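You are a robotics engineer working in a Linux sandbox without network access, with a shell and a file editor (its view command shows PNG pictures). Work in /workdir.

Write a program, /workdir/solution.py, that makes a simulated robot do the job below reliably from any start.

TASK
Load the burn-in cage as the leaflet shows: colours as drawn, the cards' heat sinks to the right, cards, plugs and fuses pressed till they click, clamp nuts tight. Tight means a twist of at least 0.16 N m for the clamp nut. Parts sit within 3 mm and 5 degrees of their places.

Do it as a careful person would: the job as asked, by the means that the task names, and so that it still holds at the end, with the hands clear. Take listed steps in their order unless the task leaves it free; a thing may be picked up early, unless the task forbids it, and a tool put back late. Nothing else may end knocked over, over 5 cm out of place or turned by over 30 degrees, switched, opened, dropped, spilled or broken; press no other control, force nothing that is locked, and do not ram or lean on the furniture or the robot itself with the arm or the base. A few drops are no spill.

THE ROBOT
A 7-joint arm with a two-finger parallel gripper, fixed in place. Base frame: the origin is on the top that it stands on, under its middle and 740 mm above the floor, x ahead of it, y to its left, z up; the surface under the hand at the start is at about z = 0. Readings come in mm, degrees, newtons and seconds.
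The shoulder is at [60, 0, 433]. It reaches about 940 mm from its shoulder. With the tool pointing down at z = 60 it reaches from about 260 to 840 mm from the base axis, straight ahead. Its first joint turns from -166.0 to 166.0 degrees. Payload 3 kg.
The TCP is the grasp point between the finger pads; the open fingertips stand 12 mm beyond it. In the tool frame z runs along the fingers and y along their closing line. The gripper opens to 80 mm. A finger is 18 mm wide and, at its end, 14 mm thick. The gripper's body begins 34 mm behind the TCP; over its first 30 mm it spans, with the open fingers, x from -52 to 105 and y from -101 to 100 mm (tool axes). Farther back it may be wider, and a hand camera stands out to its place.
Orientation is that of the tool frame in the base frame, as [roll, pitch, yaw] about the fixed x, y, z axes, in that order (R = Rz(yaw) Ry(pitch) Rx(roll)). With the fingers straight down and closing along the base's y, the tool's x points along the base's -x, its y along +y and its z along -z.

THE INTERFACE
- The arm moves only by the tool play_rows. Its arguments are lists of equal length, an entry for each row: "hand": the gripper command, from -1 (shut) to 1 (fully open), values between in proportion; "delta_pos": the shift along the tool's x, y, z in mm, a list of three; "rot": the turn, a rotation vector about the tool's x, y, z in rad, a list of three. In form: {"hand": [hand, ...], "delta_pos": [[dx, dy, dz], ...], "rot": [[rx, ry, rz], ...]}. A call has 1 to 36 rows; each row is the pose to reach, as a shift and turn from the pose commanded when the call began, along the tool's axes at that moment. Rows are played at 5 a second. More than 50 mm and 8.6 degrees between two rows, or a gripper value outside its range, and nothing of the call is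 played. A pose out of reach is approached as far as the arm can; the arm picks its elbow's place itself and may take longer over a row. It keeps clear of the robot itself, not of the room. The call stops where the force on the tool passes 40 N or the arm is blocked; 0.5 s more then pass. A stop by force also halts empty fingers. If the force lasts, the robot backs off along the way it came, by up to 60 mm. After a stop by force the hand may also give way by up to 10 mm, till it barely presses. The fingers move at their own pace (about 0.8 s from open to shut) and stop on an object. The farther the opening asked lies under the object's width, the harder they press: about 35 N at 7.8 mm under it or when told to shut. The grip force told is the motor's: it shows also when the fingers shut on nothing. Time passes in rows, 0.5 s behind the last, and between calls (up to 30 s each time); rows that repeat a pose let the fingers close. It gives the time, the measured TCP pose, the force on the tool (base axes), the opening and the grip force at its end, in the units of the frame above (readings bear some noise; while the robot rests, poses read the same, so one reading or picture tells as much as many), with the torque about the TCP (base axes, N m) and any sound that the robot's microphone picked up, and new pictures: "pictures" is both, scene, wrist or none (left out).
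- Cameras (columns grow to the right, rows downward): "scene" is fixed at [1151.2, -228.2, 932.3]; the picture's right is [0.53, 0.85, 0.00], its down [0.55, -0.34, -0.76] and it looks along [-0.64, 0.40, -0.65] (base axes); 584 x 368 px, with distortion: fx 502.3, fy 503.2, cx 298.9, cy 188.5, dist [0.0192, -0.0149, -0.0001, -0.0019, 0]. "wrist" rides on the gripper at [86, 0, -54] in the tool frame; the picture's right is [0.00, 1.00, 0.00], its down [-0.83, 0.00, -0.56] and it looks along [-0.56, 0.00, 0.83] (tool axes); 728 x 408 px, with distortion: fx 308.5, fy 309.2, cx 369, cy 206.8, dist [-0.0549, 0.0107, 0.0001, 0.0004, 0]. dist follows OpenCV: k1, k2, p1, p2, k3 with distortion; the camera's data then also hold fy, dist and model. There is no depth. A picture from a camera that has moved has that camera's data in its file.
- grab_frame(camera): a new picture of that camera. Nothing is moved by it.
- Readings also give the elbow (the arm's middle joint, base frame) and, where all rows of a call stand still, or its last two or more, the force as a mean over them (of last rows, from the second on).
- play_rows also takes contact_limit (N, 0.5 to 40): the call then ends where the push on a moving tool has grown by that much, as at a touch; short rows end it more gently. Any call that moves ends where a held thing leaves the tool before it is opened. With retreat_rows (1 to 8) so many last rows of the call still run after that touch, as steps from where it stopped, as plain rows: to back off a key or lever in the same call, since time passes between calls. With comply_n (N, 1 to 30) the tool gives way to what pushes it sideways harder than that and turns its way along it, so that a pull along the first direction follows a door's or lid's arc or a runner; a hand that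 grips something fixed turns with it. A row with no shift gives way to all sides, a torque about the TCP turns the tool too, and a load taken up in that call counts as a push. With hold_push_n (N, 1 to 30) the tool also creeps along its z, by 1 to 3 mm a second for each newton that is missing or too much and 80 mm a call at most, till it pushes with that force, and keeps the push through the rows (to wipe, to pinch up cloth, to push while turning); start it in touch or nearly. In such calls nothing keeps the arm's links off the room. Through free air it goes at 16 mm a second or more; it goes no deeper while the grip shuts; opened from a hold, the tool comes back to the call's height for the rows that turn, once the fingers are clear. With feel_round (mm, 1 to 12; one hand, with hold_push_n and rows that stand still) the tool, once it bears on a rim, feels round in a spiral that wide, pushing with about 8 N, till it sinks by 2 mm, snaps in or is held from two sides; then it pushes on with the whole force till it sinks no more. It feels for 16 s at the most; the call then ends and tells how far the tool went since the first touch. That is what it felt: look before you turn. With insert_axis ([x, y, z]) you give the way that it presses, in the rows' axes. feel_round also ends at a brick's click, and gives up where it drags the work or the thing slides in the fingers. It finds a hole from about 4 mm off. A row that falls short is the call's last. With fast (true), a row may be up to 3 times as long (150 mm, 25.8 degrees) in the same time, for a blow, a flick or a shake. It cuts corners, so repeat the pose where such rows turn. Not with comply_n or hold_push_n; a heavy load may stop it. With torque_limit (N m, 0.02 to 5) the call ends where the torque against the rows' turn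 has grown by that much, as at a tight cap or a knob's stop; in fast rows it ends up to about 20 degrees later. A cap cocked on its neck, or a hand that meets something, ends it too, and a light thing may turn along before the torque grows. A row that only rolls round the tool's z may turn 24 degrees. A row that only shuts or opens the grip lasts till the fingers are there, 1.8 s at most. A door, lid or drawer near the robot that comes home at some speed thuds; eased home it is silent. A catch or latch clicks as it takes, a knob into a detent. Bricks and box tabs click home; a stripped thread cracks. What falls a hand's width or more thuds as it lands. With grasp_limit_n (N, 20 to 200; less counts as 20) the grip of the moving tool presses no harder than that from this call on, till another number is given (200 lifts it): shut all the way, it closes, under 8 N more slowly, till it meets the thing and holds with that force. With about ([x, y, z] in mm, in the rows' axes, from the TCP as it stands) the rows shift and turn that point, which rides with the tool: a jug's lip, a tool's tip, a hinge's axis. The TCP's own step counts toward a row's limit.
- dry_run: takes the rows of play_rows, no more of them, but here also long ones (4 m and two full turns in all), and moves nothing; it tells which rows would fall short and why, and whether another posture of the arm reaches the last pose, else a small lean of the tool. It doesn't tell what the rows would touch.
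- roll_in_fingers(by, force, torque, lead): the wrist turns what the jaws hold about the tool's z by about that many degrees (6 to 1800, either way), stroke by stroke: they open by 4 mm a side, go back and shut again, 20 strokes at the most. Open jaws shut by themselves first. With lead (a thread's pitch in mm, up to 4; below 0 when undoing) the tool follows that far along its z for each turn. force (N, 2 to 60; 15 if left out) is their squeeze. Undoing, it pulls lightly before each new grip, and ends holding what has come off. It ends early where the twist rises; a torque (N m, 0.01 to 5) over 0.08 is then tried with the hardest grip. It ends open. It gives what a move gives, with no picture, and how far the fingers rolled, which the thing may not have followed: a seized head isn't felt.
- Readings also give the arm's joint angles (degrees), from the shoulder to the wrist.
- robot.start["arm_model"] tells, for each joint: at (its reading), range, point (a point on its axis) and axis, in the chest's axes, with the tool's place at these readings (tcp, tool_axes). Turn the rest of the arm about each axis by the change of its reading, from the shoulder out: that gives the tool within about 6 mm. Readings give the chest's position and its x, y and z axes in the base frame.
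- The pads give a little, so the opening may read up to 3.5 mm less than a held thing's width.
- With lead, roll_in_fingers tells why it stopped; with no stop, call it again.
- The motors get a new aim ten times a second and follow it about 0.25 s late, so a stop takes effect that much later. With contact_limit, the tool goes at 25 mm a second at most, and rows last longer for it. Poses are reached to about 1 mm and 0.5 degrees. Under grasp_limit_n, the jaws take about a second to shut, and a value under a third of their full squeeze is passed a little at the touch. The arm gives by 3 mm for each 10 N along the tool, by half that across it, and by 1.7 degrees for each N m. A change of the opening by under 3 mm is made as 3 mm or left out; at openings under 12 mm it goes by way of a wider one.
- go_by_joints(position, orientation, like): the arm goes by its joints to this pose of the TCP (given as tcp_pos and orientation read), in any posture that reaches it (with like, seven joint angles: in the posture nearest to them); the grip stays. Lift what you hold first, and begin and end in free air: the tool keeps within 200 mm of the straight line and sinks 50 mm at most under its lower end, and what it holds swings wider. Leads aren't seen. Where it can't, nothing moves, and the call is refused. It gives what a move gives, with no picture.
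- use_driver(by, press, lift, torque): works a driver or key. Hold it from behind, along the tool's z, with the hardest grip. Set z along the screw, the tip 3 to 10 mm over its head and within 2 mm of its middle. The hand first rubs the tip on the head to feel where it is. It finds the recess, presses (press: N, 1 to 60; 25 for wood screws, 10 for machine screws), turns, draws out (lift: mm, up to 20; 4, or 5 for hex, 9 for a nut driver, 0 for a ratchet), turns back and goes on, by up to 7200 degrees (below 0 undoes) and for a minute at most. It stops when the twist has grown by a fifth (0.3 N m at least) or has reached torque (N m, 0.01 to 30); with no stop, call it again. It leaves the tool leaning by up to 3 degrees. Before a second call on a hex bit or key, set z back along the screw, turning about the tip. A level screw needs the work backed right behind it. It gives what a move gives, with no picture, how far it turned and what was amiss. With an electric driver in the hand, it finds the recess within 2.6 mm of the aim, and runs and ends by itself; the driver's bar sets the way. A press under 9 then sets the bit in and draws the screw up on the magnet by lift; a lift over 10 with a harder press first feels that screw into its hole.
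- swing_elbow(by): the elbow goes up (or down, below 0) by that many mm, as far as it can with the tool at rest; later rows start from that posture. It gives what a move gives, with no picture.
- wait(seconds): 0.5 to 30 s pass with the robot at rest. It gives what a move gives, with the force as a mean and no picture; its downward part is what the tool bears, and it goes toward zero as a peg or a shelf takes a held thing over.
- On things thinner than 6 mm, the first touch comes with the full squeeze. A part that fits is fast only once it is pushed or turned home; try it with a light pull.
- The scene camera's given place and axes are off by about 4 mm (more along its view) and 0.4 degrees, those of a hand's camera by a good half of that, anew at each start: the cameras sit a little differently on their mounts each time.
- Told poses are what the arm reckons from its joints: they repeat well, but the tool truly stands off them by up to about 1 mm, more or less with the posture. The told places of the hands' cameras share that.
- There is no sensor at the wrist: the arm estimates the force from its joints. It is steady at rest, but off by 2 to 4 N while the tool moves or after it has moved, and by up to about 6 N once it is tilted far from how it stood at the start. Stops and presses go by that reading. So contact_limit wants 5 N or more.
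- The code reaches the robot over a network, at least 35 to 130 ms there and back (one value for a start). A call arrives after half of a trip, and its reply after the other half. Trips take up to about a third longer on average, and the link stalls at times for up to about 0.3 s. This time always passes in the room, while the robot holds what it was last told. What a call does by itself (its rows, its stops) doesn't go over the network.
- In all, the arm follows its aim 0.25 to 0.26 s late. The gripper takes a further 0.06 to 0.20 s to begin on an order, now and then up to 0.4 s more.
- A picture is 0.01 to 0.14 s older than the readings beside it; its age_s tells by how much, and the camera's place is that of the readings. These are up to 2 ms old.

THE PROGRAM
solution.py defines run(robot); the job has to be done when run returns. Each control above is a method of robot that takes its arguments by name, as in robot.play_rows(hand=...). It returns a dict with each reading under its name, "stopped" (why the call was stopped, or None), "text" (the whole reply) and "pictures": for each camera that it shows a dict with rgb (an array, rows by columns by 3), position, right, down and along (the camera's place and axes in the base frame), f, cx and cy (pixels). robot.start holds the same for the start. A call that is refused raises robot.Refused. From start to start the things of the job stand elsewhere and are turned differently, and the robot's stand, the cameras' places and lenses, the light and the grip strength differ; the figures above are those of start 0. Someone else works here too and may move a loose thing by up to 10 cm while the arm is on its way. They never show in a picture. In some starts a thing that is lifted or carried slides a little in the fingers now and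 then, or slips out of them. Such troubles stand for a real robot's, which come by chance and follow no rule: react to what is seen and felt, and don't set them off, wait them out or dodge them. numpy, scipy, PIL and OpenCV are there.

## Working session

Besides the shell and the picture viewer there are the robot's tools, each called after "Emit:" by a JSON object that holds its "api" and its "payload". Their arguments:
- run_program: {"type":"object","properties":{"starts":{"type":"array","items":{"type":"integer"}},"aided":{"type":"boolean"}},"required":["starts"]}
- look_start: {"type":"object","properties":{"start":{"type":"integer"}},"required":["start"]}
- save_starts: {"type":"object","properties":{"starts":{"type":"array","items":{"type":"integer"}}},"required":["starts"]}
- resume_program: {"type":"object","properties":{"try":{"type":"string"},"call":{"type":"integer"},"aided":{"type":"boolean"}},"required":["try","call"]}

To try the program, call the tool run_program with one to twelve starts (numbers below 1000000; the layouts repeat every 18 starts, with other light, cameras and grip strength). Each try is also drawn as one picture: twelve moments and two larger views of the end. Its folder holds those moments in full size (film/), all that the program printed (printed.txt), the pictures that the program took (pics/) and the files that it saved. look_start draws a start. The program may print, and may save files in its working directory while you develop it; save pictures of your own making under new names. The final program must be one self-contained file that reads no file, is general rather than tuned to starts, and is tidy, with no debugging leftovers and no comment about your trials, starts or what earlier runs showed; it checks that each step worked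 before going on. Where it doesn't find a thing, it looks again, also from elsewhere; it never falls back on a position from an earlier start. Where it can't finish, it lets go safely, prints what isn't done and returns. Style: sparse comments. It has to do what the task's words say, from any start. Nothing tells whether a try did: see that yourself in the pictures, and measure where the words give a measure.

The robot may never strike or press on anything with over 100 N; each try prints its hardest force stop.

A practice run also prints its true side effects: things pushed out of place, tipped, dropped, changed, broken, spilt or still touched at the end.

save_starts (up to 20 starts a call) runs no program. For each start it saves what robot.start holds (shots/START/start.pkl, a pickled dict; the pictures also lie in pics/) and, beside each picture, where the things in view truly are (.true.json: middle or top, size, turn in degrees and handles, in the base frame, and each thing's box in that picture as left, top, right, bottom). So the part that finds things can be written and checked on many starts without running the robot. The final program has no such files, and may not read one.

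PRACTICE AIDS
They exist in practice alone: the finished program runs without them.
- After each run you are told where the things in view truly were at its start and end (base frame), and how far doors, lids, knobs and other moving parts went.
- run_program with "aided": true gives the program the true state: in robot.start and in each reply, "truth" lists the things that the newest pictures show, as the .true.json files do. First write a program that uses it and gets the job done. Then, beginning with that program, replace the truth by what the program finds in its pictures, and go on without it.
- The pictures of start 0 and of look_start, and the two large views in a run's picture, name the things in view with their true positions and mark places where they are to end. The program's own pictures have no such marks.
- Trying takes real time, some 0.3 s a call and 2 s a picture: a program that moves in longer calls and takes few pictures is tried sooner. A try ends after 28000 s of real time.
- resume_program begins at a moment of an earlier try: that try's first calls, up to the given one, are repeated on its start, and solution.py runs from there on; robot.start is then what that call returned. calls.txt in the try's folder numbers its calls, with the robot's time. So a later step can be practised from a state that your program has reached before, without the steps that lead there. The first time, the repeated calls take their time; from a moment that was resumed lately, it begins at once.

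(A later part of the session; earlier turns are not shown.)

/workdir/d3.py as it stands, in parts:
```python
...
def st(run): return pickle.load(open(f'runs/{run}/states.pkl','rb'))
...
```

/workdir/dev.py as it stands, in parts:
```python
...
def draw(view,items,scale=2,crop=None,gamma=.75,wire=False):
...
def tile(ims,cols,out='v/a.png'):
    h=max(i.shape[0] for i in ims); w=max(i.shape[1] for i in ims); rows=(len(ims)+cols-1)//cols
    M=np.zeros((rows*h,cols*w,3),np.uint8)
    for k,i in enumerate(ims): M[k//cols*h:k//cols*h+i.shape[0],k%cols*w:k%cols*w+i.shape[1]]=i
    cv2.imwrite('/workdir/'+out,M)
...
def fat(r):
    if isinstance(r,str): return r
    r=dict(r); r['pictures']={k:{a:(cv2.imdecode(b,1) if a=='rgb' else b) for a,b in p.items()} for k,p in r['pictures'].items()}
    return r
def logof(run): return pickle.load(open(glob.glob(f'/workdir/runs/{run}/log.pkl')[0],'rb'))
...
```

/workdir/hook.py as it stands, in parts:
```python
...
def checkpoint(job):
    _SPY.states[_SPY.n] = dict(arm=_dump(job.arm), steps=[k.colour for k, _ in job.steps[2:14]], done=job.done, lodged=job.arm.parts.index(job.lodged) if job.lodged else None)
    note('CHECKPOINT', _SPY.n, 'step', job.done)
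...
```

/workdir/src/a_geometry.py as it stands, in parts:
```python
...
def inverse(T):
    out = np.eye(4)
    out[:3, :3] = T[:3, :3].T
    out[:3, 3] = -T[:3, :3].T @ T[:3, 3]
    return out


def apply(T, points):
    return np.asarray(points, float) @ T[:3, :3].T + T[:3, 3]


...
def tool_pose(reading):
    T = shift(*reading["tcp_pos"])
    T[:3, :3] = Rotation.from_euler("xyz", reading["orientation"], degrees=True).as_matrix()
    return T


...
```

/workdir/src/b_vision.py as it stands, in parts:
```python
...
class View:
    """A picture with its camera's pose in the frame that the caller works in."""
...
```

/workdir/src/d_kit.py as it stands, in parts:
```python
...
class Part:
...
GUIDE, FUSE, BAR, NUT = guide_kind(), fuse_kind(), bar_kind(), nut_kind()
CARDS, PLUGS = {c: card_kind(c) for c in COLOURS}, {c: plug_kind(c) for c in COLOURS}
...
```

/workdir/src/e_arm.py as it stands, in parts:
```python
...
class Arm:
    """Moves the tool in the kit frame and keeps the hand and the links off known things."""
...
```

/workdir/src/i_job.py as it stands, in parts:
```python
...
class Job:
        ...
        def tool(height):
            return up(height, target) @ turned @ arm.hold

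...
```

```bash
cd /workdir && cat > tr.sh <<'E'
#!/bin/bash
# tr.sh run from to
awk -v a=$2 -v b=$3 '/^[0-9]/{n=$1} n>=a && n<=b' runs/$1/trace.txt | sed "s/  */ /g; s/the force on the tool changed.*/touch/; s/{'pictures': 'wrist'}/pic/; s/'contact_limit'/cl/; s/ q \[[^]]*\]/${4:+&}/" | cut -c1-${W:-210}
E
chmod +x tr.sh; ./tr.sh 010_start36 92 149 | grep -v 'go_b t.* o 80\|go_b t.* o 79\|play.* o 79.* pic\|play.* o 80.* pic' | awk '!(/^  ?T/ && skip) {print} {skip=/^ ?T/}'; echo; ./tr.sh 010_start39 40 52
```

```text
92 play t199 [-81.7 37.1 161.2] F [-1. 1. 1.] o 39.2 
93 play t203 [-81.5 37.6 122.4] F [-1. 0. -0.] o 39.2 {cl: 7} stopped in row 15: touch
# set in red card [-0.43 0.33 4.26]
94 play t206 [-81.6 38.4 117.8] F [-0. 1. 2.] o 39.2 {cl: 25} heard: snap; stopped in row 11: touch
# pushed -0.33599119985804293 1
95 play t207 [-81.2 37. 117.8] F [-0. 1. 1.] o 50.2 
96 play t208 [-81.1 37.4 145.8] F [ 0. 0. -1.] o 50.2 
97 play t210 [-80.9 37.1 190.6] F [-0. 1. -0.] o 50.2 pic 
 T red driver card [-78.7 38.3 74. ] 0 1
# sits red card [-1.1 0.97 0.26] [-0.49 0.33 -0.5 ] 0.67
# CHECKPOINT 97 step 3
# move blue card 2 [-282, 21, 89] yaw-90 lean-12/0 w12+10 c0.3 [-48, 39, 113] yaw-90 lean-12/0 w12+7 c1.3
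98 go_b t213 [-282.2 20.4 158.7] F [1. 3. 1.] o 50.2 
99 play t214 [-282. 20.4 158.8] F [1. 3. 1.] o 50.2 pic 
 T blue driver card [-280.7 18.9 50. ] 0 1
# sight blue card [-281.94 18.47 49.99] [0.22 0.02] 0.88
100 play t215 [-282.5 20.8 114.9] F [-1. 0. 1.] o 22.1 pic 
 T blue driver card [-280.7 18.9 50. ] 0 1
# sight blue card [-282.1 18.49 49.99] [0.17 0.56] 0.88
101 play t218 [-281.7 21.2 88.7] F [-1. 1. 2.] o 22.1 {cl: 7} 
102 play t218 [-281.9 21.2 88.7] F [-1. 1. 2.] o 11.3 
103 play t221 [-281.8 20.5 168. ] F [0. 1. 0.] o 0.0 stopped in row 7: the held thing left the tool; the commanded pose is now the measured one
# TROUBLE the blue card slipped out of the fingers
104 play t222 [-281.8 20.5 167.9] F [0. 1. 0.] o 21.9 
105 play t223 [-281.8 20.1 190.1] F [-1. 2. -0.] o 21.9 
106 play t224 [-281.8 20.2 190.1] F [-1. 2. -0.] o 79.9 
 T red driver card [-78.7 38.3 74. ] 0 1
# sits blue card [0. 0. 0.] [0. 0. 0.] 0.0
 T blue driver card [-290.7 18.9 62. ] 9 50
# stock 18 bc[-354,18,51]0.61 yc[-210,19,50]0.58 rc[-174,18,50]0.57 yc[-318,19,50]0.40 rp[225,-72,23]0.83 bp[275,-10,23]0.79 yp[181,-51,18]0.76 bp[240,-130,8]0.76 yp[225,-10,23]0.68 rp[161,-5,16]0.60 ff[375,-23
# CHECKPOINT 133 step 3
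# move blue card 11 [-349, 19, 94] yaw-0 lean23/0 w40+10 c6.8 [-44, 37, 117] yaw-0 lean22/0 w40+10 c3.8
139 play t298 [-349.3 18.6 163.8] F [-1. 1. 1.] o 49.7 pic 
 T blue driver card [-352.7 19. 50. ] 0 1
# sight blue card [-353.91 19.16 49.92] [1.56 0.91] 0.75
140 play t299 [-349. 19.2 118.4] F [-0. 1. 2.] o 49.7 pic 
 T blue driver card [-352.7 19. 50. ] 0 1
# sight blue card [-354.01 19.08 49.9 ] [0.13 0.35] 0.73
141 play t301 [-349.5 19.3 92.3] F [0. 0. 4.] o 49.7 {cl: 7} 
142 play t303 [-349.5 19.3 92.3] F [0. 0. 4.] o 39.2 
143 play t305 [-349. 18.9 171.7] F [-0. 2. 1.] o 40.2 
# TROUBLE no free way for the arm
144 play t305 [-349.2 18.7 171.6] F [-1. 2. 1.] o 0.0 stopped in row 1: the held thing left the tool; the commanded pose is now the measured one
# TROUBLE the blue card slipped out of the fingers
145 play t306 [-349.2 18.7 171.5] F [-1. 2. 1.] o 50.0 
146 play t309 [-348.8 18.8 191.1] F [-1. -0. 2.] o 50.0 
147 play t310 [-348.9 18.8 191.1] F [-1. -0. 2.] o 79.9 
# TROUBLE no free way for the arm
148 play t311 [-348.9 18.9 192.1] F [-1. -0. 2.] o 79.9 out of reach, approached as far as the arm can: row 2 (row 2: the arm would meet the robot's body; short by 7.0 mm and 0.0 degrees)
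149 play t312 [-349. 18.9 192.1] F [-1. -0. 2.] o 79.9 

40 go_b t73 [149.2 256.6 179.7] F [0. 1. 2.] o 80.1 
41 play t74 [148.7 256.4 179.2] F [1. 1. 2.] o 80.1 pic 
# stock 19 gg[-258,95,33]0.65 gg[-259,151,33]0.56 bc[-355,17,50]0.66 rc[-247,17,50]0.56 yc[-319,17,50]0.56 bc[-283,17,50]0.55 rc[-174,17,50]0.55 yc[-210,17,50]0.55 bp[266,-79,16]0.72 yp[168,-124,8]0.72 rp[225,-
# CHECKPOINT 41 step 0
# move guide 1 [-259, 151, 56] yaw0 lean-0/0 w12+10 c0.7 [0, -5, 80] yaw-180 lean-0/0 w12+10 c0.0
42 go_b t104 [-73.8 269.3 280.1] F [1. 1. 1.] o 80.1 
43 go_b t106 [-259.4 150.9 316.1] F [1. 2. 1.] o 80.1 
44 go_b t108 [-258.5 151.4 126. ] F [0. 0. 2.] o 80.1 
45 play t109 [-258.5 151.4 126.1] F [1. 0. 2.] o 49.9 pic 
 T card guide [-258.4 151.1 33. ] -180 0
# sight guide [-258.48 150.81 33.05] [0.43 0.04] 0.88
46 play t111 [-258.6 150.5 81.4] F [0. 1. 1.] o 22.1 pic 
 T card guide [-258.4 151.1 33. ] -180 0
# sight guide [-258.41 150.73 33.14] [0.13 0.01] 0.83
47 play t113 [-258.7 150.9 56.6] F [0. 1. 1.] o 22.1 {cl: 7} 
48 play t114 [-258.5 150.6 55.6] F [2. 1. 1.] o 11.7 
49 play t116 [-258.4 150.2 108.8] F [0. 1. 0.] o 0.0 stopped in row 6: the held thing left the tool; the commanded pose is now the measured one
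# TROUBLE the guide slipped out of the fingers
50 play t117 [-258.3 150.4 108.7] F [0. 1. 1.] o 22.1 
51 play t119 [-258.2 149.7 190.3] F [-0. 1. -1.] o 22.1 
52 play t121 [-258.2 149.7 190.1] F [ 0. 1. -1.] o 79.6 
```

View /workdir/runs/010_start36/film.png

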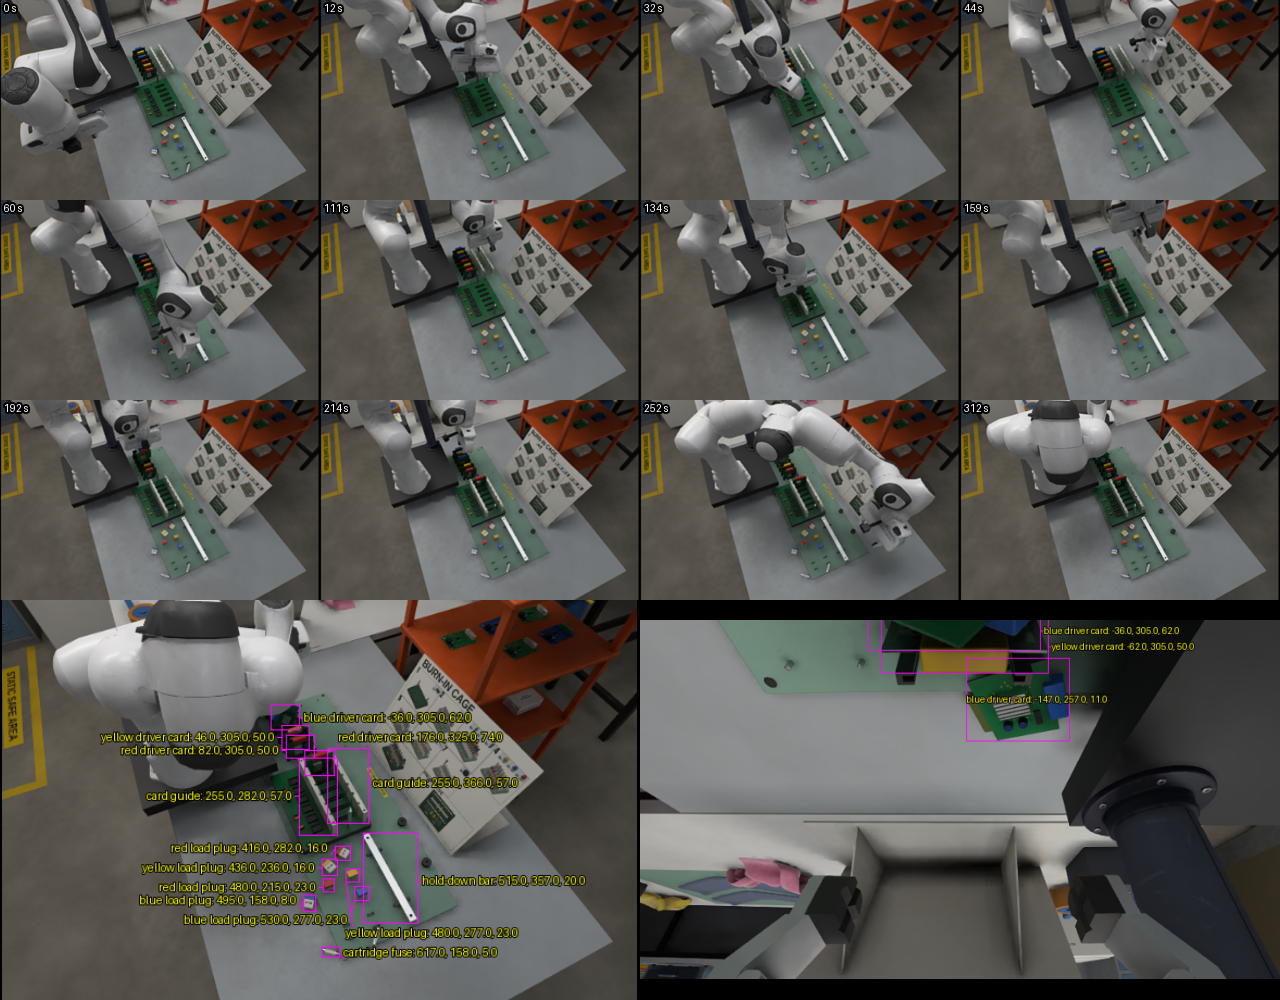

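```bash
cd /workdir && python3 - <<'E'
from dev import *
L=logof('010_start36')
for n in (102,103,142,143,144):
    r=L[n][2]; print(n,r['time'],r['opening'],r['grip_force'],[l for l in r['text'].split('\n') if l.startswith(('heard','stopped'))])
E
grep '^# stock\|TROUBLE' runs/010_start39/trace.txt | cut -c1-130; grep '# hold' runs/010_start39/trace.txt | sed 's/  */ /g' | awk '{s=$0; gsub(/[][]/," ",s); n=split(s,a," "); m=0; for(i=n-6;i<n;i++){v=a[i]<0?-a[i]:a[i]; if(v>m)m=v}; if(m>1.2||a[n]<0.6) print}'; ./tr.sh 010_start39 418 428;  ./tr.sh 010_start39 572 615
```

```text
102 218.5 11.3 27.3 []
103 220.7 0.0 19.8 ['stopped in row 7: the held thing left the tool; the commanded pose is now the measured one']
142 302.7 39.2 26.9 []
143 304.6 40.2 0.0 []
144 305.2 0.0 21.2 ['stopped in row 1: the held thing left the tool; the commanded pose is now the measured one']
# stock 19 gg[-258,95,33]0.65 gg[-259,151,33]0.56 bc[-355,17,50]0.66 rc[-247,17,50]0.56 yc[-319,17,50]0.56 bc[-283,17,50]0.55 rc[-
# TROUBLE the guide slipped out of the fingers
# stock 19 gg[-258,95,33]0.69 gg[-258,151,33]0.57 bc[-355,17,50]0.65 rc[-174,17,50]0.60 bc[-283,17,50]0.58 yc[-210,17,50]0.57 yc[-
# TROUBLE the red plug has slid too far in the fingers
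# stock 19 rp[213,-37,23]0.83 bp[321,25,16]0.63 ff[339,-35,13]0.85 ff[387,-86,13]0.79 bb[260,71,20]0.84 nn[278,128,15]0.90 nn[162,
# TROUBLE the blue plug is not where it was
# stock 19 bp[240,-28,23]0.80 ff[386,-86,13]0.80 ff[338,-36,13]0.80 bb[260,71,20]0.84 nn[278,128,15]0.86 nn[162,158,15]0.85
# TROUBLE the fuse has slid too far in the fingers
# TROUBLE something lies where a part was to be set down
# TROUBLE something lies where a part was to be set down
# TROUBLE something lies where a part was to be set down
# hold yellow card [-0.88 0.03 0.46 0.02 1.75 -0.01] 0.86
# hold blue card [-0.77 0.03 0.36 -0.05 1.53 0.04] 0.89
# hold blue plug [ 0.6 0.13 1.26 -0.05 0.17 0.03] 0.7
# hold red plug [ -0.07 0.25 6.09 -0.13 -17.13 0.13] 0.99
# hold red plug [ 0.41 0.02 0.4 -0.02 -5.03 0.01] 0.76
# hold red plug [ 0.26 -0.07 2.39 0.02 0.5 -0.01] 0.95
# hold red plug [-0.83 0.04 0.89 -0.02 -2.69 0.01] 0.73
# hold blue plug [-2.53 0. 1.97 -0.03 7.32 0.02] 1.0
# hold fuse [ 5.92 0.03 0.98 -0.01 -7.16 0.01] 0.5
# hold fuse [ 4.51 0.11 -0.55 -0.02 14.31 0.03] 0.65
418 play t884 [213. -36.5 42.1] F [2. 0. 3.] o 15.1 
419 play t886 [212.7 -36.5 89.2] F [1. 0. 1.] o 15.1 
420 go_b t888 [144.7 -31.7 185.1] F [1. 1. 0.] o 15.1 
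421 go_b t890 [ 48.1 -41.5 241.5] F [3. 1. 0.] o 15.1 
422 go_b t892 [ 47.8 -41.2 131.1] F [2. 1. 2.] o 15.1 
423 play t893 [ 47.7 -41.2 131.3] F [2. 1. 2.] o 15.1 pic 
 T red load plug [ 48.3 -39.8 112. ] -180 0
# hold red plug [ 0.82 0.18 -1.16 -0.11 -0.45 0.05] 0.81
# board [0.24 0.5 0.1 ] -0.0 0.77
424 play t895 [ 47.8 -41.5 87.3] F [ 1. -0. 2.] o 15.1 pic 
 T red load plug [ 48.3 -39.8 68. ] -180 0
# hold red plug [ 0.41 0.02 0.4 -0.02 -5.03 0.01] 0.76
# board [0.18 0.29 0.08] -0.05 0.68
# TROUBLE the red plug has slid too far in the fingers
425 play t898 [ 48.3 -41.9 177.5] F [ 1. -0. -1.] o 15.1 
426 go_b t900 [ 47.5 -42.3 227.4] F [ 1. -0. -1.] o 15.1 
427 go_b t902 [140.5 -23. 172. ] F [ 0. -1. 1.] o 15.1 
428 go_b t904 [213.8 -35.6 86.1] F [0. 0. 2.] o 15.1 
572 go_b t1167 [-46.3 -75.6 187.4] F [ 1. -0. -0.] o 0.0 
573 go_b t1170 [164.5 -18.6 161.4] F [1. 0. 1.] o 0.0 
574 go_b t1171 [338.5 -35.9 92. ] F [ 0. -0. 2.] o 0.0 
575 play t1173 [338.4 -35.6 92.1] F [ 1. -0. 2.] o 50.2 pic 
 T hold-down bar [259.9 70.9 20. ] 0 0
# sight fuse [338.22 -35.46 13.15] [0.25 0.36] 0.93
576 play t1174 [338.1 -34.9 48.9] F [ 2. -1. 1.] o 15.3 pic 
 T hold-down bar [259.9 70.9 20. ] 0 0
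# sight fuse [338.23 -35.32 13.15] [0.14 0.09] 0.9
577 play t1176 [338. -35. 22.8] F [2. 1. 2.] o 15.3 {cl: 7} 
578 play t1177 [337.9 -35.1 22.7] F [2. 1. 2.] o 8.6 
579 play t1179 [338.4 -35. 69.4] F [-0. 0. -1.] o 8.6 
580 go_b t1182 [218.5 -76.3 99. ] F [ 2. -1. -1.] o 8.6 
581 go_b t1184 [ 45.5 -77.4 161.5] F [ 2. -1. 0.] o 8.6 
582 go_b t1186 [ 46.1 -78. 111.4] F [ 1. -1. 0.] o 8.6 
583 play t1186 [ 46. -77.9 111.5] F [ 1. -1. 0.] o 8.6 pic 
 T red load plug [ 48.3 -39.8 50. ] -180 0
# hold fuse [ 5.92 0.03 0.98 -0.01 -7.16 0.01] 0.5
# board [0.03 0.41 0.06] -0.01 0.91
584 play t1188 [ 51.4 -77.3 68.8] F [ 1. -0. 0.] o 8.6 pic 
 T red load plug [ 48.3 -39.8 50. ] -180 0
# hold fuse [ 4.51 0.11 -0.55 -0.02 14.31 0.03] 0.65
# board [-0.07 0.33 0.04] -0.03 0.97
# TROUBLE the fuse has slid too far in the fingers
585 play t1191 [ 51.6 -78.2 158.6] F [ 0. -0. -1.] o 8.6 
586 go_b t1194 [210.8 -66.4 97.8] F [ 0. -1. 2.] o 8.6 
587 go_b t1196 [334.6 -24.8 67.2] F [-0. -0. 1.] o 8.6 
588 play t1197 [334.8 -25.1 67.7] F [-0. -0. 1.] o 8.6 pic 
 T hold-down bar [259.9 70.9 20. ] 0 0
# hold fuse [-0.1 0.03 -0. -0. 0.03 0.01] 0.71
589 play t1199 [334.8 -25.1 33.4] F [ 1. -0. 0.] o 8.6 
590 play t1201 [335.1 -25.2 27.6] F [1. 0. 1.] o 8.6 {cl: 5} stopped in row 6: touch
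# set down [ 0.39 -0.04 4.68]
591 play t1202 [335.1 -25.1 27.6] F [1. 0. 1.] o 8.6 {cl: 5} stopped in row 3: touch
# set down [0.41 0.06 4.68]
# TROUBLE something lies where a part was to be set down
592 play t1204 [334.5 -25. 117.7] F [ 1. -0. -1.] o 8.6 
593 go_b t1205 [335.1 -25.6 68.1] F [ 1. -1. 2.] o 8.6 
594 play t1206 [334.8 -25.2 67.9] F [ 2. -1. 2.] o 8.6 pic 
 T hold-down bar [259.9 70.9 20. ] 0 0
# hold fuse [-0.08 0.02 0.04 -0. 0.01 0.01] 0.71
595 play t1208 [334.7 -25.1 33.2] F [ 1. -0. 1.] o 8.6 
596 play t1209 [334.7 -25.3 28. ] F [1. 0. 1.] o 8.6 {cl: 5} stopped in row 5: touch
# set down [-0.04 -0.07 5.06]
597 play t1211 [335.3 -25.2 27.5] F [ 1. -0. 2.] o 8.6 {cl: 5} stopped in row 3: touch
# set down [0.54 0.03 4.56]
# TROUBLE something lies where a part was to be set down
598 play t1213 [334.7 -25.3 117.4] F [ 1. -0. -0.] o 8.6 
599 go_b t1214 [334.7 -25.3 67.4] F [1. 0. 1.] o 8.6 
600 play t1215 [334.6 -25.5 67.6] F [1. 0. 1.] o 8.6 pic 
 T hold-down bar [259.9 70.9 20. ] 0 0
# hold fuse [-0.06 0.01 0.06 -0. -0.01 0. ] 0.71
601 play t1217 [334.2 -25.5 32.8] F [ 1. -1. 2.] o 8.6 
602 play t1218 [334.3 -25.8 28.1] F [ 1. -2. 1.] o 8.6 {cl: 5} stopped in row 5: touch
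# set down [-0.49 -0.52 5.1 ]
603 play t1219 [335.5 -25.2 27.4] F [ 1. -2. 2.] o 8.6 {cl: 5} stopped in row 3: touch
# set down [0.71 0.09 4.4 ]
# TROUBLE something lies where a part was to be set down
604 play t1222 [334.6 -25.7 117.2] F [ 1. 0. -0.] o 8.6 
605 go_b t1223 [335. -25.6 68.1] F [ 0. -1. 1.] o 8.6 
606 play t1224 [334.7 -25.8 68.1] F [ 0. -1. 0.] o 8.6 pic 
 T hold-down bar [259.9 70.9 20. ] 0 0
# hold fuse [-0.1 0.04 0.07 -0.01 -0.02 0.01] 0.78
607 play t1225 [334.9 -25.8 33.3] F [1. 0. 1.] o 8.6 
608 play t1227 [335.7 -25.9 27.4] F [ 2. -1. 3.] o 8.6 {cl: 5} stopped in row 6: touch
# set down [ 0.84 -0.52 4.34]
609 play t1228 [335.5 -25.7 27.4] F [ 2. -1. 2.] o 8.6 {cl: 5} stopped in row 3: touch
# set down [ 0.63 -0.32 4.34]
610 play t1231 [334.5 -25.2 117.8] F [ 2. -1. 0.] o 8.6 
611 go_b t1232 [335.2 -25.4 67.9] F [ 0. -1. 2.] o 8.6 
612 play t1232 [335.1 -25.5 68. ] F [ 0. -1. 1.] o 8.6 pic 
 T hold-down bar [259.9 70.9 20. ] 0 0
# hold fuse [-0.06 -0. 0.04 -0. 0. -0. ] 0.71
613 play t1234 [334.7 -25.9 33.1] F [ 1. -1. 2.] o 8.6 
614 play t1236 [335.5 -25.7 27.3] F [ 2. -1. 1.] o 8.6 {cl: 5} stopped in row 6: touch
# set down [ 0.61 -0.25 4.2 ]
615 play t1237 [335.5 -25.6 27.3] F [ 2. -0. 1.] o 8.6 {cl: 5} stopped in row 3: touch
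# set down [ 0.61 -0.15 4.2 ]
```

```bash
cd /workdir && cat > d6.py <<'E'
from d3 import *
KINDS={k.label:k for k in [GUIDE,FUSE,BAR,NUT,*CARDS.values(),*PLUGS.values()]}
def state_at(run,n):
    b=st(run)[1]; return b[n][1]
def next_state(run,n):
    b=st(run)[1]; return b[min(k for k in b if k>n)][1]
def view_at(run,ns):
    log=logof(run); b=st(run)[1]; out=[]
    for n in ns:
        i,a=b[n]; r=fat(log[i][2]); T=a['base']@tool_pose(r); out.append(View(r['pictures']['wrist'],T@a['mount'],T,r['opening'],a['gain']))
    return out
def crop(v,P,h=45,size=400,items=()):
    return draw(v,items,size/(2*h),(P,h),.65)
if __name__=='__main__':
    run='010_start39'; ims=[]
    for n,v in zip((576,583,584,588),view_at(run,(576,583,584,588))):
        a=next_state(run,n); items=[(FUSE.shape,v.tool@inverse(a['hold']))] if n>580 and a['held'] is not None else []
        ims.append(crop(v,apply(v.tool,(0,0,10+26*(n==576))),95,400)); ims.append(crop(v,apply(v.tool,(0,0,10+26*(n==576))),95,400,items))
    tile(ims,4)
E
python3 d6.py; ./tr.sh 010_start38 455 584 | grep -v 'o 80\|o 79\|^ T' | cut -c1-330; grep '^# stock' runs/010_start38/trace.txt | head -1 | cut -c300-
```

```text
455 go_b t940 [-45.9 -75.3 98.9] F [ 1. -0. 0.] o 0.0 
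456 play t941 [-45.5 -74.9 72.8] F [ 1. -1. 2.] o 0.0 
457 play t944 [-45.2 -75.5 61.9] F [ 0. -0. 2.] o 0.0 {cl: 8} stopped in row 12: touch
# press 8 2.8 0
458 play t946 [-45.9 -76.2 59.5] F [-0. -2. 3.] o 0.0 {cl: 16} stopped in row 8: touch
# press 16 0.4 0
459 play t949 [-45.4 -75.9 59.4] F [ 1. -2. 5.] o 0.0 {cl: 24} stopped in row 8: touch
# press 24 0.3 0
460 play t951 [-45. -75.8 59. ] F [ 2. -2. 7.] o 0.0 {cl: 34} heard: snap; stopped in row 10: touch
# press 34 -0.1 1
461 play t953 [-45.1 -74.5 92.4] F [-2. 0. -1.] o 0.0 
462 play t954 [-45.7 -74.7 137.8] F [ 0. -1. -2.] o 0.0 pic 
# sits fuse [-0.49 -0.17 0.24] [ 0.02 -0.22 -0.39] 0.73
# CHECKPOINT 462 step 15
# TROUBLE no fuse was found within reach
463 play t956 [-45.1 -75.2 190.3] F [-2. -2. -0.] o 0.0 
# sits fuse [0. 0. 0.] [0. 0. 0.] 0.0
# stock 19 ff[409,-29,9]0.75 bb[260,70,20]0.95 nn[210,167,15]0.90 nn[280,111,15]0.89
# CHECKPOINT 491 step 15
# move fuse 8 [411, -31, 18] yaw176 lean-12/12 w10+10 c2.0 [45, -78, 53] yaw-180 lean-0/18 w10+5 c6.1
494 play t1011 [411.1 -31. 87.6] F [-1. -2. -0.] o 50.0 pic 
# sight fuse [409.45 -29.06 8.76] [0.36 0.65] 0.96
495 play t1012 [411.4 -30.8 43.6] F [-1. -1. 2.] o 20.0 pic 
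# sight fuse [409.52 -28.88 8.95] [0.28 0.11] 0.92
496 play t1014 [411.1 -31.3 18.7] F [-0. -0. 2.] o 20.0 {cl: 7} stopped in row 7: touch
497 play t1015 [411.1 -31.4 18.6] F [-0. 1. 4.] o 20.0 
498 play t1016 [411.4 -31.4 17.5] F [-0. -0. 1.] o 8.9 
499 play t1018 [411.1 -31.1 63.7] F [-1. -1. -2.] o 8.9 
500 go_b t1020 [232.7 -95. 80.6] F [ 3. 1. -2.] o 8.9 
501 go_b t1022 [ 46.9 -78.9 110.7] F [-1. -2. 1.] o 8.9 
502 play t1023 [ 45.2 -78.3 110.7] F [-1. -2. -0.] o 8.9 pic 
# hold fuse [ 5.36 0.1 4.18 -0.02 6.95 0.02] 0.69
# board [-0.16 -0.49 -0.04] 0.03 0.9
503 play t1026 [ 50.2 -80.1 72.9] F [-1. 0. 1.] o 8.9 pic 
# hold fuse [ 0.02 -0. -0.02 0. 0.03 -0. ] 0.67
# board [-0.18 -0.25 0.18] -0.0 0.97
504 play t1028 [ 50.2 -79.9 65.1] F [-1. -0. 1.] o 8.9 
505 play t1029 [ 50.2 -80.2 55. ] F [1. 0. 3.] o 8.9 {cl: 7} stopped in row 5: touch
# set in fuse [ 0.07 -0.56 0.69]
506 play t1030 [ 50.2 -80.2 55. ] F [1. 0. 2.] o 14.8 
507 play t1032 [ 50.5 -80.4 82.6] F [ 1. -1. -1.] o 14.8 
# press way [45, -75, 58] yaw-105 lean0/0 w0+0 c4.4
508 play t1033 [ 50.5 -80.5 82.6] F [ 1. -1. -1.] o 0.0 
509 go_b t1035 [ 45.2 -74.5 148.4] F [-1. -0. -2.] o 0.0 
510 go_b t1036 [ 45.6 -75. 98.4] F [-1. 0. 1.] o 0.0 
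511 play t1038 [ 45.2 -75.2 70.9] F [ 1. -2. 2.] o 0.0 
512 play t1040 [ 44.6 -75.5 61.9] F [-1. -2. 1.] o 0.0 {cl: 8} stopped in row 11: touch
# press 8 3.8 0
513 play t1042 [ 45.2 -75.6 62. ] F [ 1. -2. 4.] o 0.0 {cl: 16} stopped in row 6: touch
# press 16 3.9 0
514 play t1045 [ 45.3 -76. 61.9] F [-1. -2. 4.] o 0.0 {cl: 24} stopped in row 9: touch
# press 24 3.8 0
515 play t1047 [ 44.9 -75.9 61.8] F [-1. -2. 4.] o 0.0 {cl: 34} stopped in row 11: touch
# press 34 3.7 0
516 play t1049 [ 45.6 -74.9 95.9] F [-1. -0. 0.] o 0.0 
# TROUBLE the fuse did not click home
517 play t1051 [ 45.2 -75. 185.9] F [-1. -1. -3.] o 0.0 
# sits fuse [-0. -0.37 -0.03] [-0.02 -0.01 -0.21] 0.43
# stock 19 ff[51,-75,43]0.57 bb[260,70,20]0.94 nn[210,167,15]0.90 nn[280,111,15]0.89
# CHECKPOINT 544 step 15
# move fuse 29 [62, -80, 54] yaw-176 lean17/22 w10+10 c9.0 [224, -80, 22] yaw-180 lean-0/0 w10+10 c1.8
546 play t1102 [ 61.9 -79.4 124.8] F [ 2. -1. -2.] o 50.3 pic 
# sight fuse [ 50.71 -75.33 42.71] [0.71 0.99] 0.72
547 play t1104 [ 61.9 -79. 80.3] F [0. 0. 0.] o 20.4 pic 
# sight fuse [ 50.8 -75.35 42.63] [0.12 0.39] 0.67
548 play t1105 [ 61.7 -79.9 69.3] F [ 0. -1. 2.] o 20.4 {cl: 7} stopped in row 5: touch
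# TROUBLE the fingers met something at the fuse
549 play t1107 [ 61.2 -79.7 159.3] F [-0. -1. -2.] o 20.4 
# sits fuse [-0. -0.19 -0.05] [-0.02 -0. -0.25] 0.43
# stock 19 ff[51,-75,42]0.57 bb[260,70,20]0.95 nn[210,167,15]0.90 nn[280,111,15]0.89
# CHECKPOINT 578 step 15
# move fuse 29 [62, -80, 54] yaw-176 lean17/22 w10+10 c9.2 [224, -80, 22] yaw-180 lean-0/0 w10+10 c1.8
580 play t1164 [ 62.9 -79.3 123.7] F [ 1. -1. -0.] o 50.0 pic 
# sight fuse [ 50.79 -75.21 42.67] [0.73 0.81] 0.72
581 play t1166 [ 61.1 -79. 80.4] F [ 0. -1. 1.] o 20.0 pic 
# sight fuse [ 51.17 -75.15 42.23] [0.59 0.74] 0.67
582 play t1167 [ 61.3 -79.6 69.4] F [ 0. -1. 4.] o 20.0 {cl: 7} stopped in row 4: touch
# TROUBLE the fingers met something at the fuse
583 play t1169 [ 61.5 -78.8 159.2] F [ 1. 0. -1.] o 20.0 
9,-29,9]0.75 bb[260,70,20]0.93 nn[280,111,15]0.88 nn[210,167,15]0.88
```

View /workdir/v/a.png

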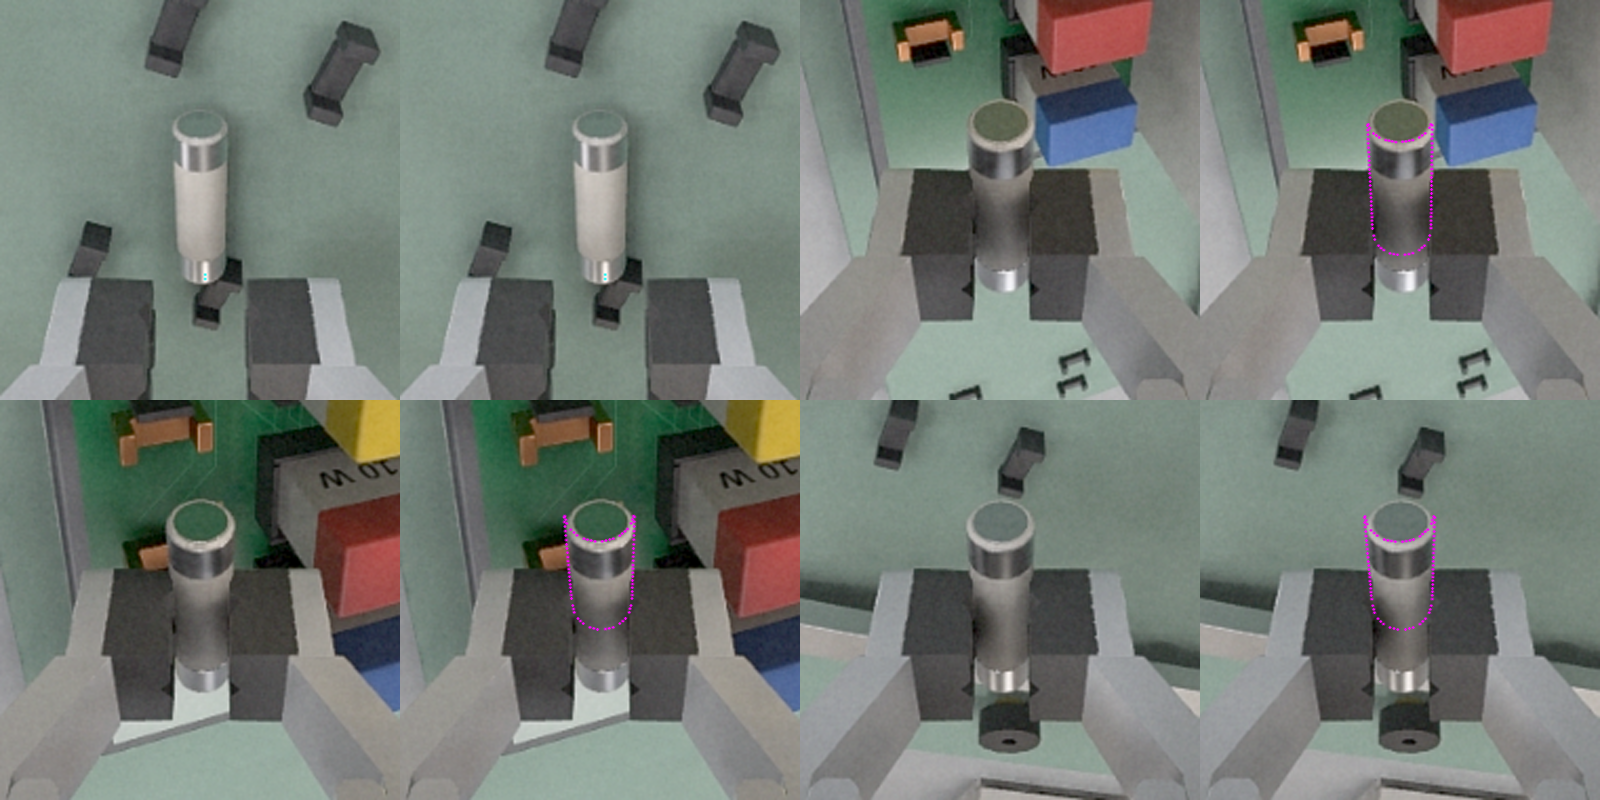

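```bash
cd /workdir && cat >> d6.py <<'E'
def arm_at(run,n,key=None):
    """An Arm in the state it had after call n, with the world of the latest picture or checkpoint."""
    log=logof(run); cps,b=st(run); first=min(b); off=first-b[first][0]
    cands=[(k,0,v[1]) for k,v in b.items() if k<=n]+[(k,1,v['arm']) for k,v in cps.items() if k<=n]
    d=dict(max(cands,key=lambda c:c[:2])[2]) if cands else {}
    class R: start=fat(log[0][2])
    arm=Arm(R)
    if d:
        parts=[]
        for v in d.pop('parts'):
            p=Part(KINDS[v['kind']],v['pose']); vars(p).update({**v,'kind':p.kind}); parts.append(p)
        held=d.pop('held'); vars(arm).update(d); arm.parts=parts; arm.held=None if held is None else parts[held]
    arm.reading=fat(log[n-off if b else n][2]); arm.aim=arm.pose
    return arm
E
python3 - <<'E'
s=open('/workdir/d6.py').read(); i=s.index("if __name__"); j=s.index('def arm_at'); open('/workdir/d6.py','w').write(s[:i]+s[j:])
E
cat runs/010_start47/trace.txt | cut -c1-200; ./tr.sh 010_start50 505 522 q | grep -v '^ T'; ./tr.sh 010_start36 133 143 q | grep -v '^ T'; python3 -c "
from dev import *
r=logof('010_start47')[0][2]; print(r['tcp_pos'],r['orientation'],r['joint angles'])"
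```

```text
2 play t6 [ 227.3 -321.6  316.6] F [ 0.  0. -0.] o 80.0 q [-54  -7  -1 145   0  42 -55]  
3 play t6 [ 227.5 -321.7  316.6] F [ 0.  0. -0.] o 80.0 q [-54  -7  -1 145   0  42 -55]  
505 play t1030 [ 45.1 -75. 138.7] F [-0. 2. -0.] o 0.0 q [ 49 28 0 127 -3 32 -8] pic 
# sits fuse [-0.02 -0.41 0.25] [ 0.05 -0.02 -0.03] 0.6
# CHECKPOINT 505 step 16
# move bar 8 [233, 71, 29] yaw-0 lean-8/0 w18+10 c5.0 [-27, 37, 128] yaw-0 lean-8/0 w18+10 c3.2
506 go_b t1032 [159.1 -29.4 146.1] F [-1. 2. -1.] o 0.0 q [ 45 17 10 149 14 21 11] 
507 go_b t1034 [233.2 71. 149.5] F [-1. 1. -1.] o 0.0 q [ 40 5 22 170 31 10 31] 
508 go_b t1036 [232.6 70.9 99.1] F [-1. 2. -1.] o 0.0 q [ 33 21 15 168 -16 -2 63] 
509 play t1037 [232.7 71. 99. ] F [-1. 2. -1.] o 49.9 q [ 33 21 15 168 -16 -2 63] pic 
# sight bar [259.23 70.5 19.99] [0.8 0.04] 0.95
510 play t1038 [233. 70.6 55. ] F [-1. 3. -0.] o 27.9 q [ 42 32 7 163 -14 -10 61] pic 
# sight bar [259.26 70.59 20.01] [0.1 0.03] 0.92
511 play t1041 [232.1 70.9 29.3] F [-1. 2. -1.] o 27.9 q [ 44 38 5 160 -13 -14 60] {cl: 7} 
512 play t1042 [232.1 70.9 29.4] F [-0. 2. -1.] o 17.4 q [ 44 38 5 160 -13 -13 60] 
513 play t1044 [232.3 71.2 85.3] F [-1. 2. -2.] o 17.4 q [ 37 24 11 166 -14 -5 62] 
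# TROUBLE no free way for the arm
514 play t1047 [233. 70.9 175.7] F [-1. 2. -2.] o 17.4 q [-62 6 115 173 2 15 52] 
515 go_b t1049 [240.9 24.5 158.1] F [-1. 2. -1.] o 17.4 q [-11 17 62 169 -4 4 55] 
516 go_b t1052 [231.9 70.7 74.5] F [-1. 2. -2.] o 17.4 q [ 38 27 13 166 -3 -7 53] 
517 play t1052 [231.8 70.7 74.7] F [-1. 2. -2.] o 17.4 q [ 38 27 13 166 -3 -7 53] pic 
# hold bar [-0.07 -0.08 0.45 -0.02 -1.36 0.19] 0.79
518 play t1055 [232.1 71. 39.9] F [-1. 2. -1.] o 17.4 q [ 39 36 11 162 -3 -10 51] 
519 play t1058 [231.8 70.3 29.2] F [-2. 2. -2.] o 17.4 q [ 40 38 10 160 -2 -12 51] {cl: 5} stopped in row 8: touch
# set down [-0.35 -0.29 -0.82]
520 play t1058 [231.8 70.2 29.1] F [-3. 2. -1.] o 28.5 q [ 40 38 10 160 -2 -12 51] 
521 play t1060 [232.6 70.2 74.6] F [-1. 2. -3.] o 28.5 q [ 36 27 14 165 -3 -5 52] 
522 play t1062 [232.5 70.1 114.6] F [-1. 3. -1.] o 28.5 q [ 26 17 24 169 -3 2 53] 
133 play t260 [170. -33.8 176.3] F [-0. 1. 1.] o 79.9 q [ 44 20 -2 133 -28 51 -26] pic 
# stock 18 bc[-354,18,51]0.61 yc[-210,19,50]0.58 rc[-174,18,50]0.57 yc[-318,19,50]0.40 rp[225,-72,23]0.83 bp[275,-10,23]0.79 yp[181,-51,18]0.76 bp[240,-130,8]0.76 yp[225,-10,23]0.68 rp[161,-5,16]0.60 ff[375,-23
# CHECKPOINT 133 step 3
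# move blue card 11 [-349, 19, 94] yaw-0 lean23/0 w40+10 c6.8 [-44, 37, 117] yaw-0 lean22/0 w40+10 c3.8
134 go_b t292 [169.7 -33.7 366.3] F [0. 1. 2.] o 79.9 q [ 19 -2 24 129 -22 74 -37] 
135 go_b t293 [100.8 37. 267.1] F [1. 1. 1.] o 79.9 q [ 15 6 39 138 -30 56 -38] 
136 go_b t294 [-23.8 83.4 189.9] F [1. 1. 2.] o 79.9 q [ 21 14 44 147 -37 38 -40] 
137 go_b t295 [-185.3 81.1 149.9] F [-1. 2. 2.] o 79.9 q [ 28 21 49 156 -44 19 -42] 
138 go_b t296 [-349.4 18.4 163.6] F [-1. 1. 1.] o 79.9 q [ 34 28 54 165 -51 0 -44] 
139 play t298 [-349.3 18.6 163.8] F [-1. 1. 1.] o 49.7 q [ 34 28 54 165 -51 0 -44] pic 
# sight blue card [-353.91 19.16 49.92] [1.56 0.91] 0.75
140 play t299 [-349. 19.2 118.4] F [-0. 1. 2.] o 49.7 q [ 62 30 27 161 -49 -12 -45] pic 
# sight blue card [-354.01 19.08 49.9 ] [0.13 0.35] 0.73
141 play t301 [-349.5 19.3 92.3] F [0. 0. 4.] o 49.7 q [ 72 35 19 159 -45 -16 -48] {cl: 7} 
142 play t303 [-349.5 19.3 92.3] F [0. 0. 4.] o 39.2 q [ 72 35 19 159 -45 -16 -48] 
143 play t305 [-349. 18.9 171.7] F [-0. 2. 1.] o 40.2 q [ 28 29 59 165 -55 3 -42] 
# TROUBLE no free way for the arm
[315.4, -368.4, 296.7] [-180.0, 0.0, -179.9] [-54.2, -4.4, -1.1, 146.2, -0.2, 38.2, -55.2]
```

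```bash
cd /workdir && cat > d7.py <<'E'
from d6 import *
import re
def holds(runs,name=None):
    """(run, call, kind, view, nominal hold) for all pictures with a held part."""
    for run in runs:
        b=st(run)[1]; first=None
        for n in sorted(b):
            a=b[n][1]
            if a['held'] is None: first=None; continue
            kind=KINDS[a['parts'][a['held']]['kind']]
            if first is None: first=a['hold']
            if name in (None,kind.name): yield run,n,kind,view_at(run,[n])[0],first
RUNS=['009_start27','010_start38','010_start39','010_start50','010_start45']
if __name__=='__main__':
    H=list(holds(RUNS,'fuse')); print([(h[0][-2:],h[1]) for h in H])
    pick=[H[k] for k in np.linspace(0,len(H)-1,10).astype(int)]
    tile([crop(v,apply(v.tool,(0,0,8)),85,320,[(k.shape,v.tool@inverse(h))]) for _,_,k,v,h in pick],5)
E
python3 d7.py
```

```text
[('27', 50), ('27', 51), ('27', 54), ('27', 77), ('27', 78), ('38', 447), ('38', 448), ('38', 502), ('38', 503), ('39', 560), ('39', 561), ('39', 583), ('39', 584), ('39', 588), ('39', 594), ('39', 600), ('39', 606), ('39', 612), ('50', 464), ('50', 465), ('50', 468), ('50', 491), ('50', 492), ('45', 403), ('45', 404), ('45', 428), ('45', 429)]
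```

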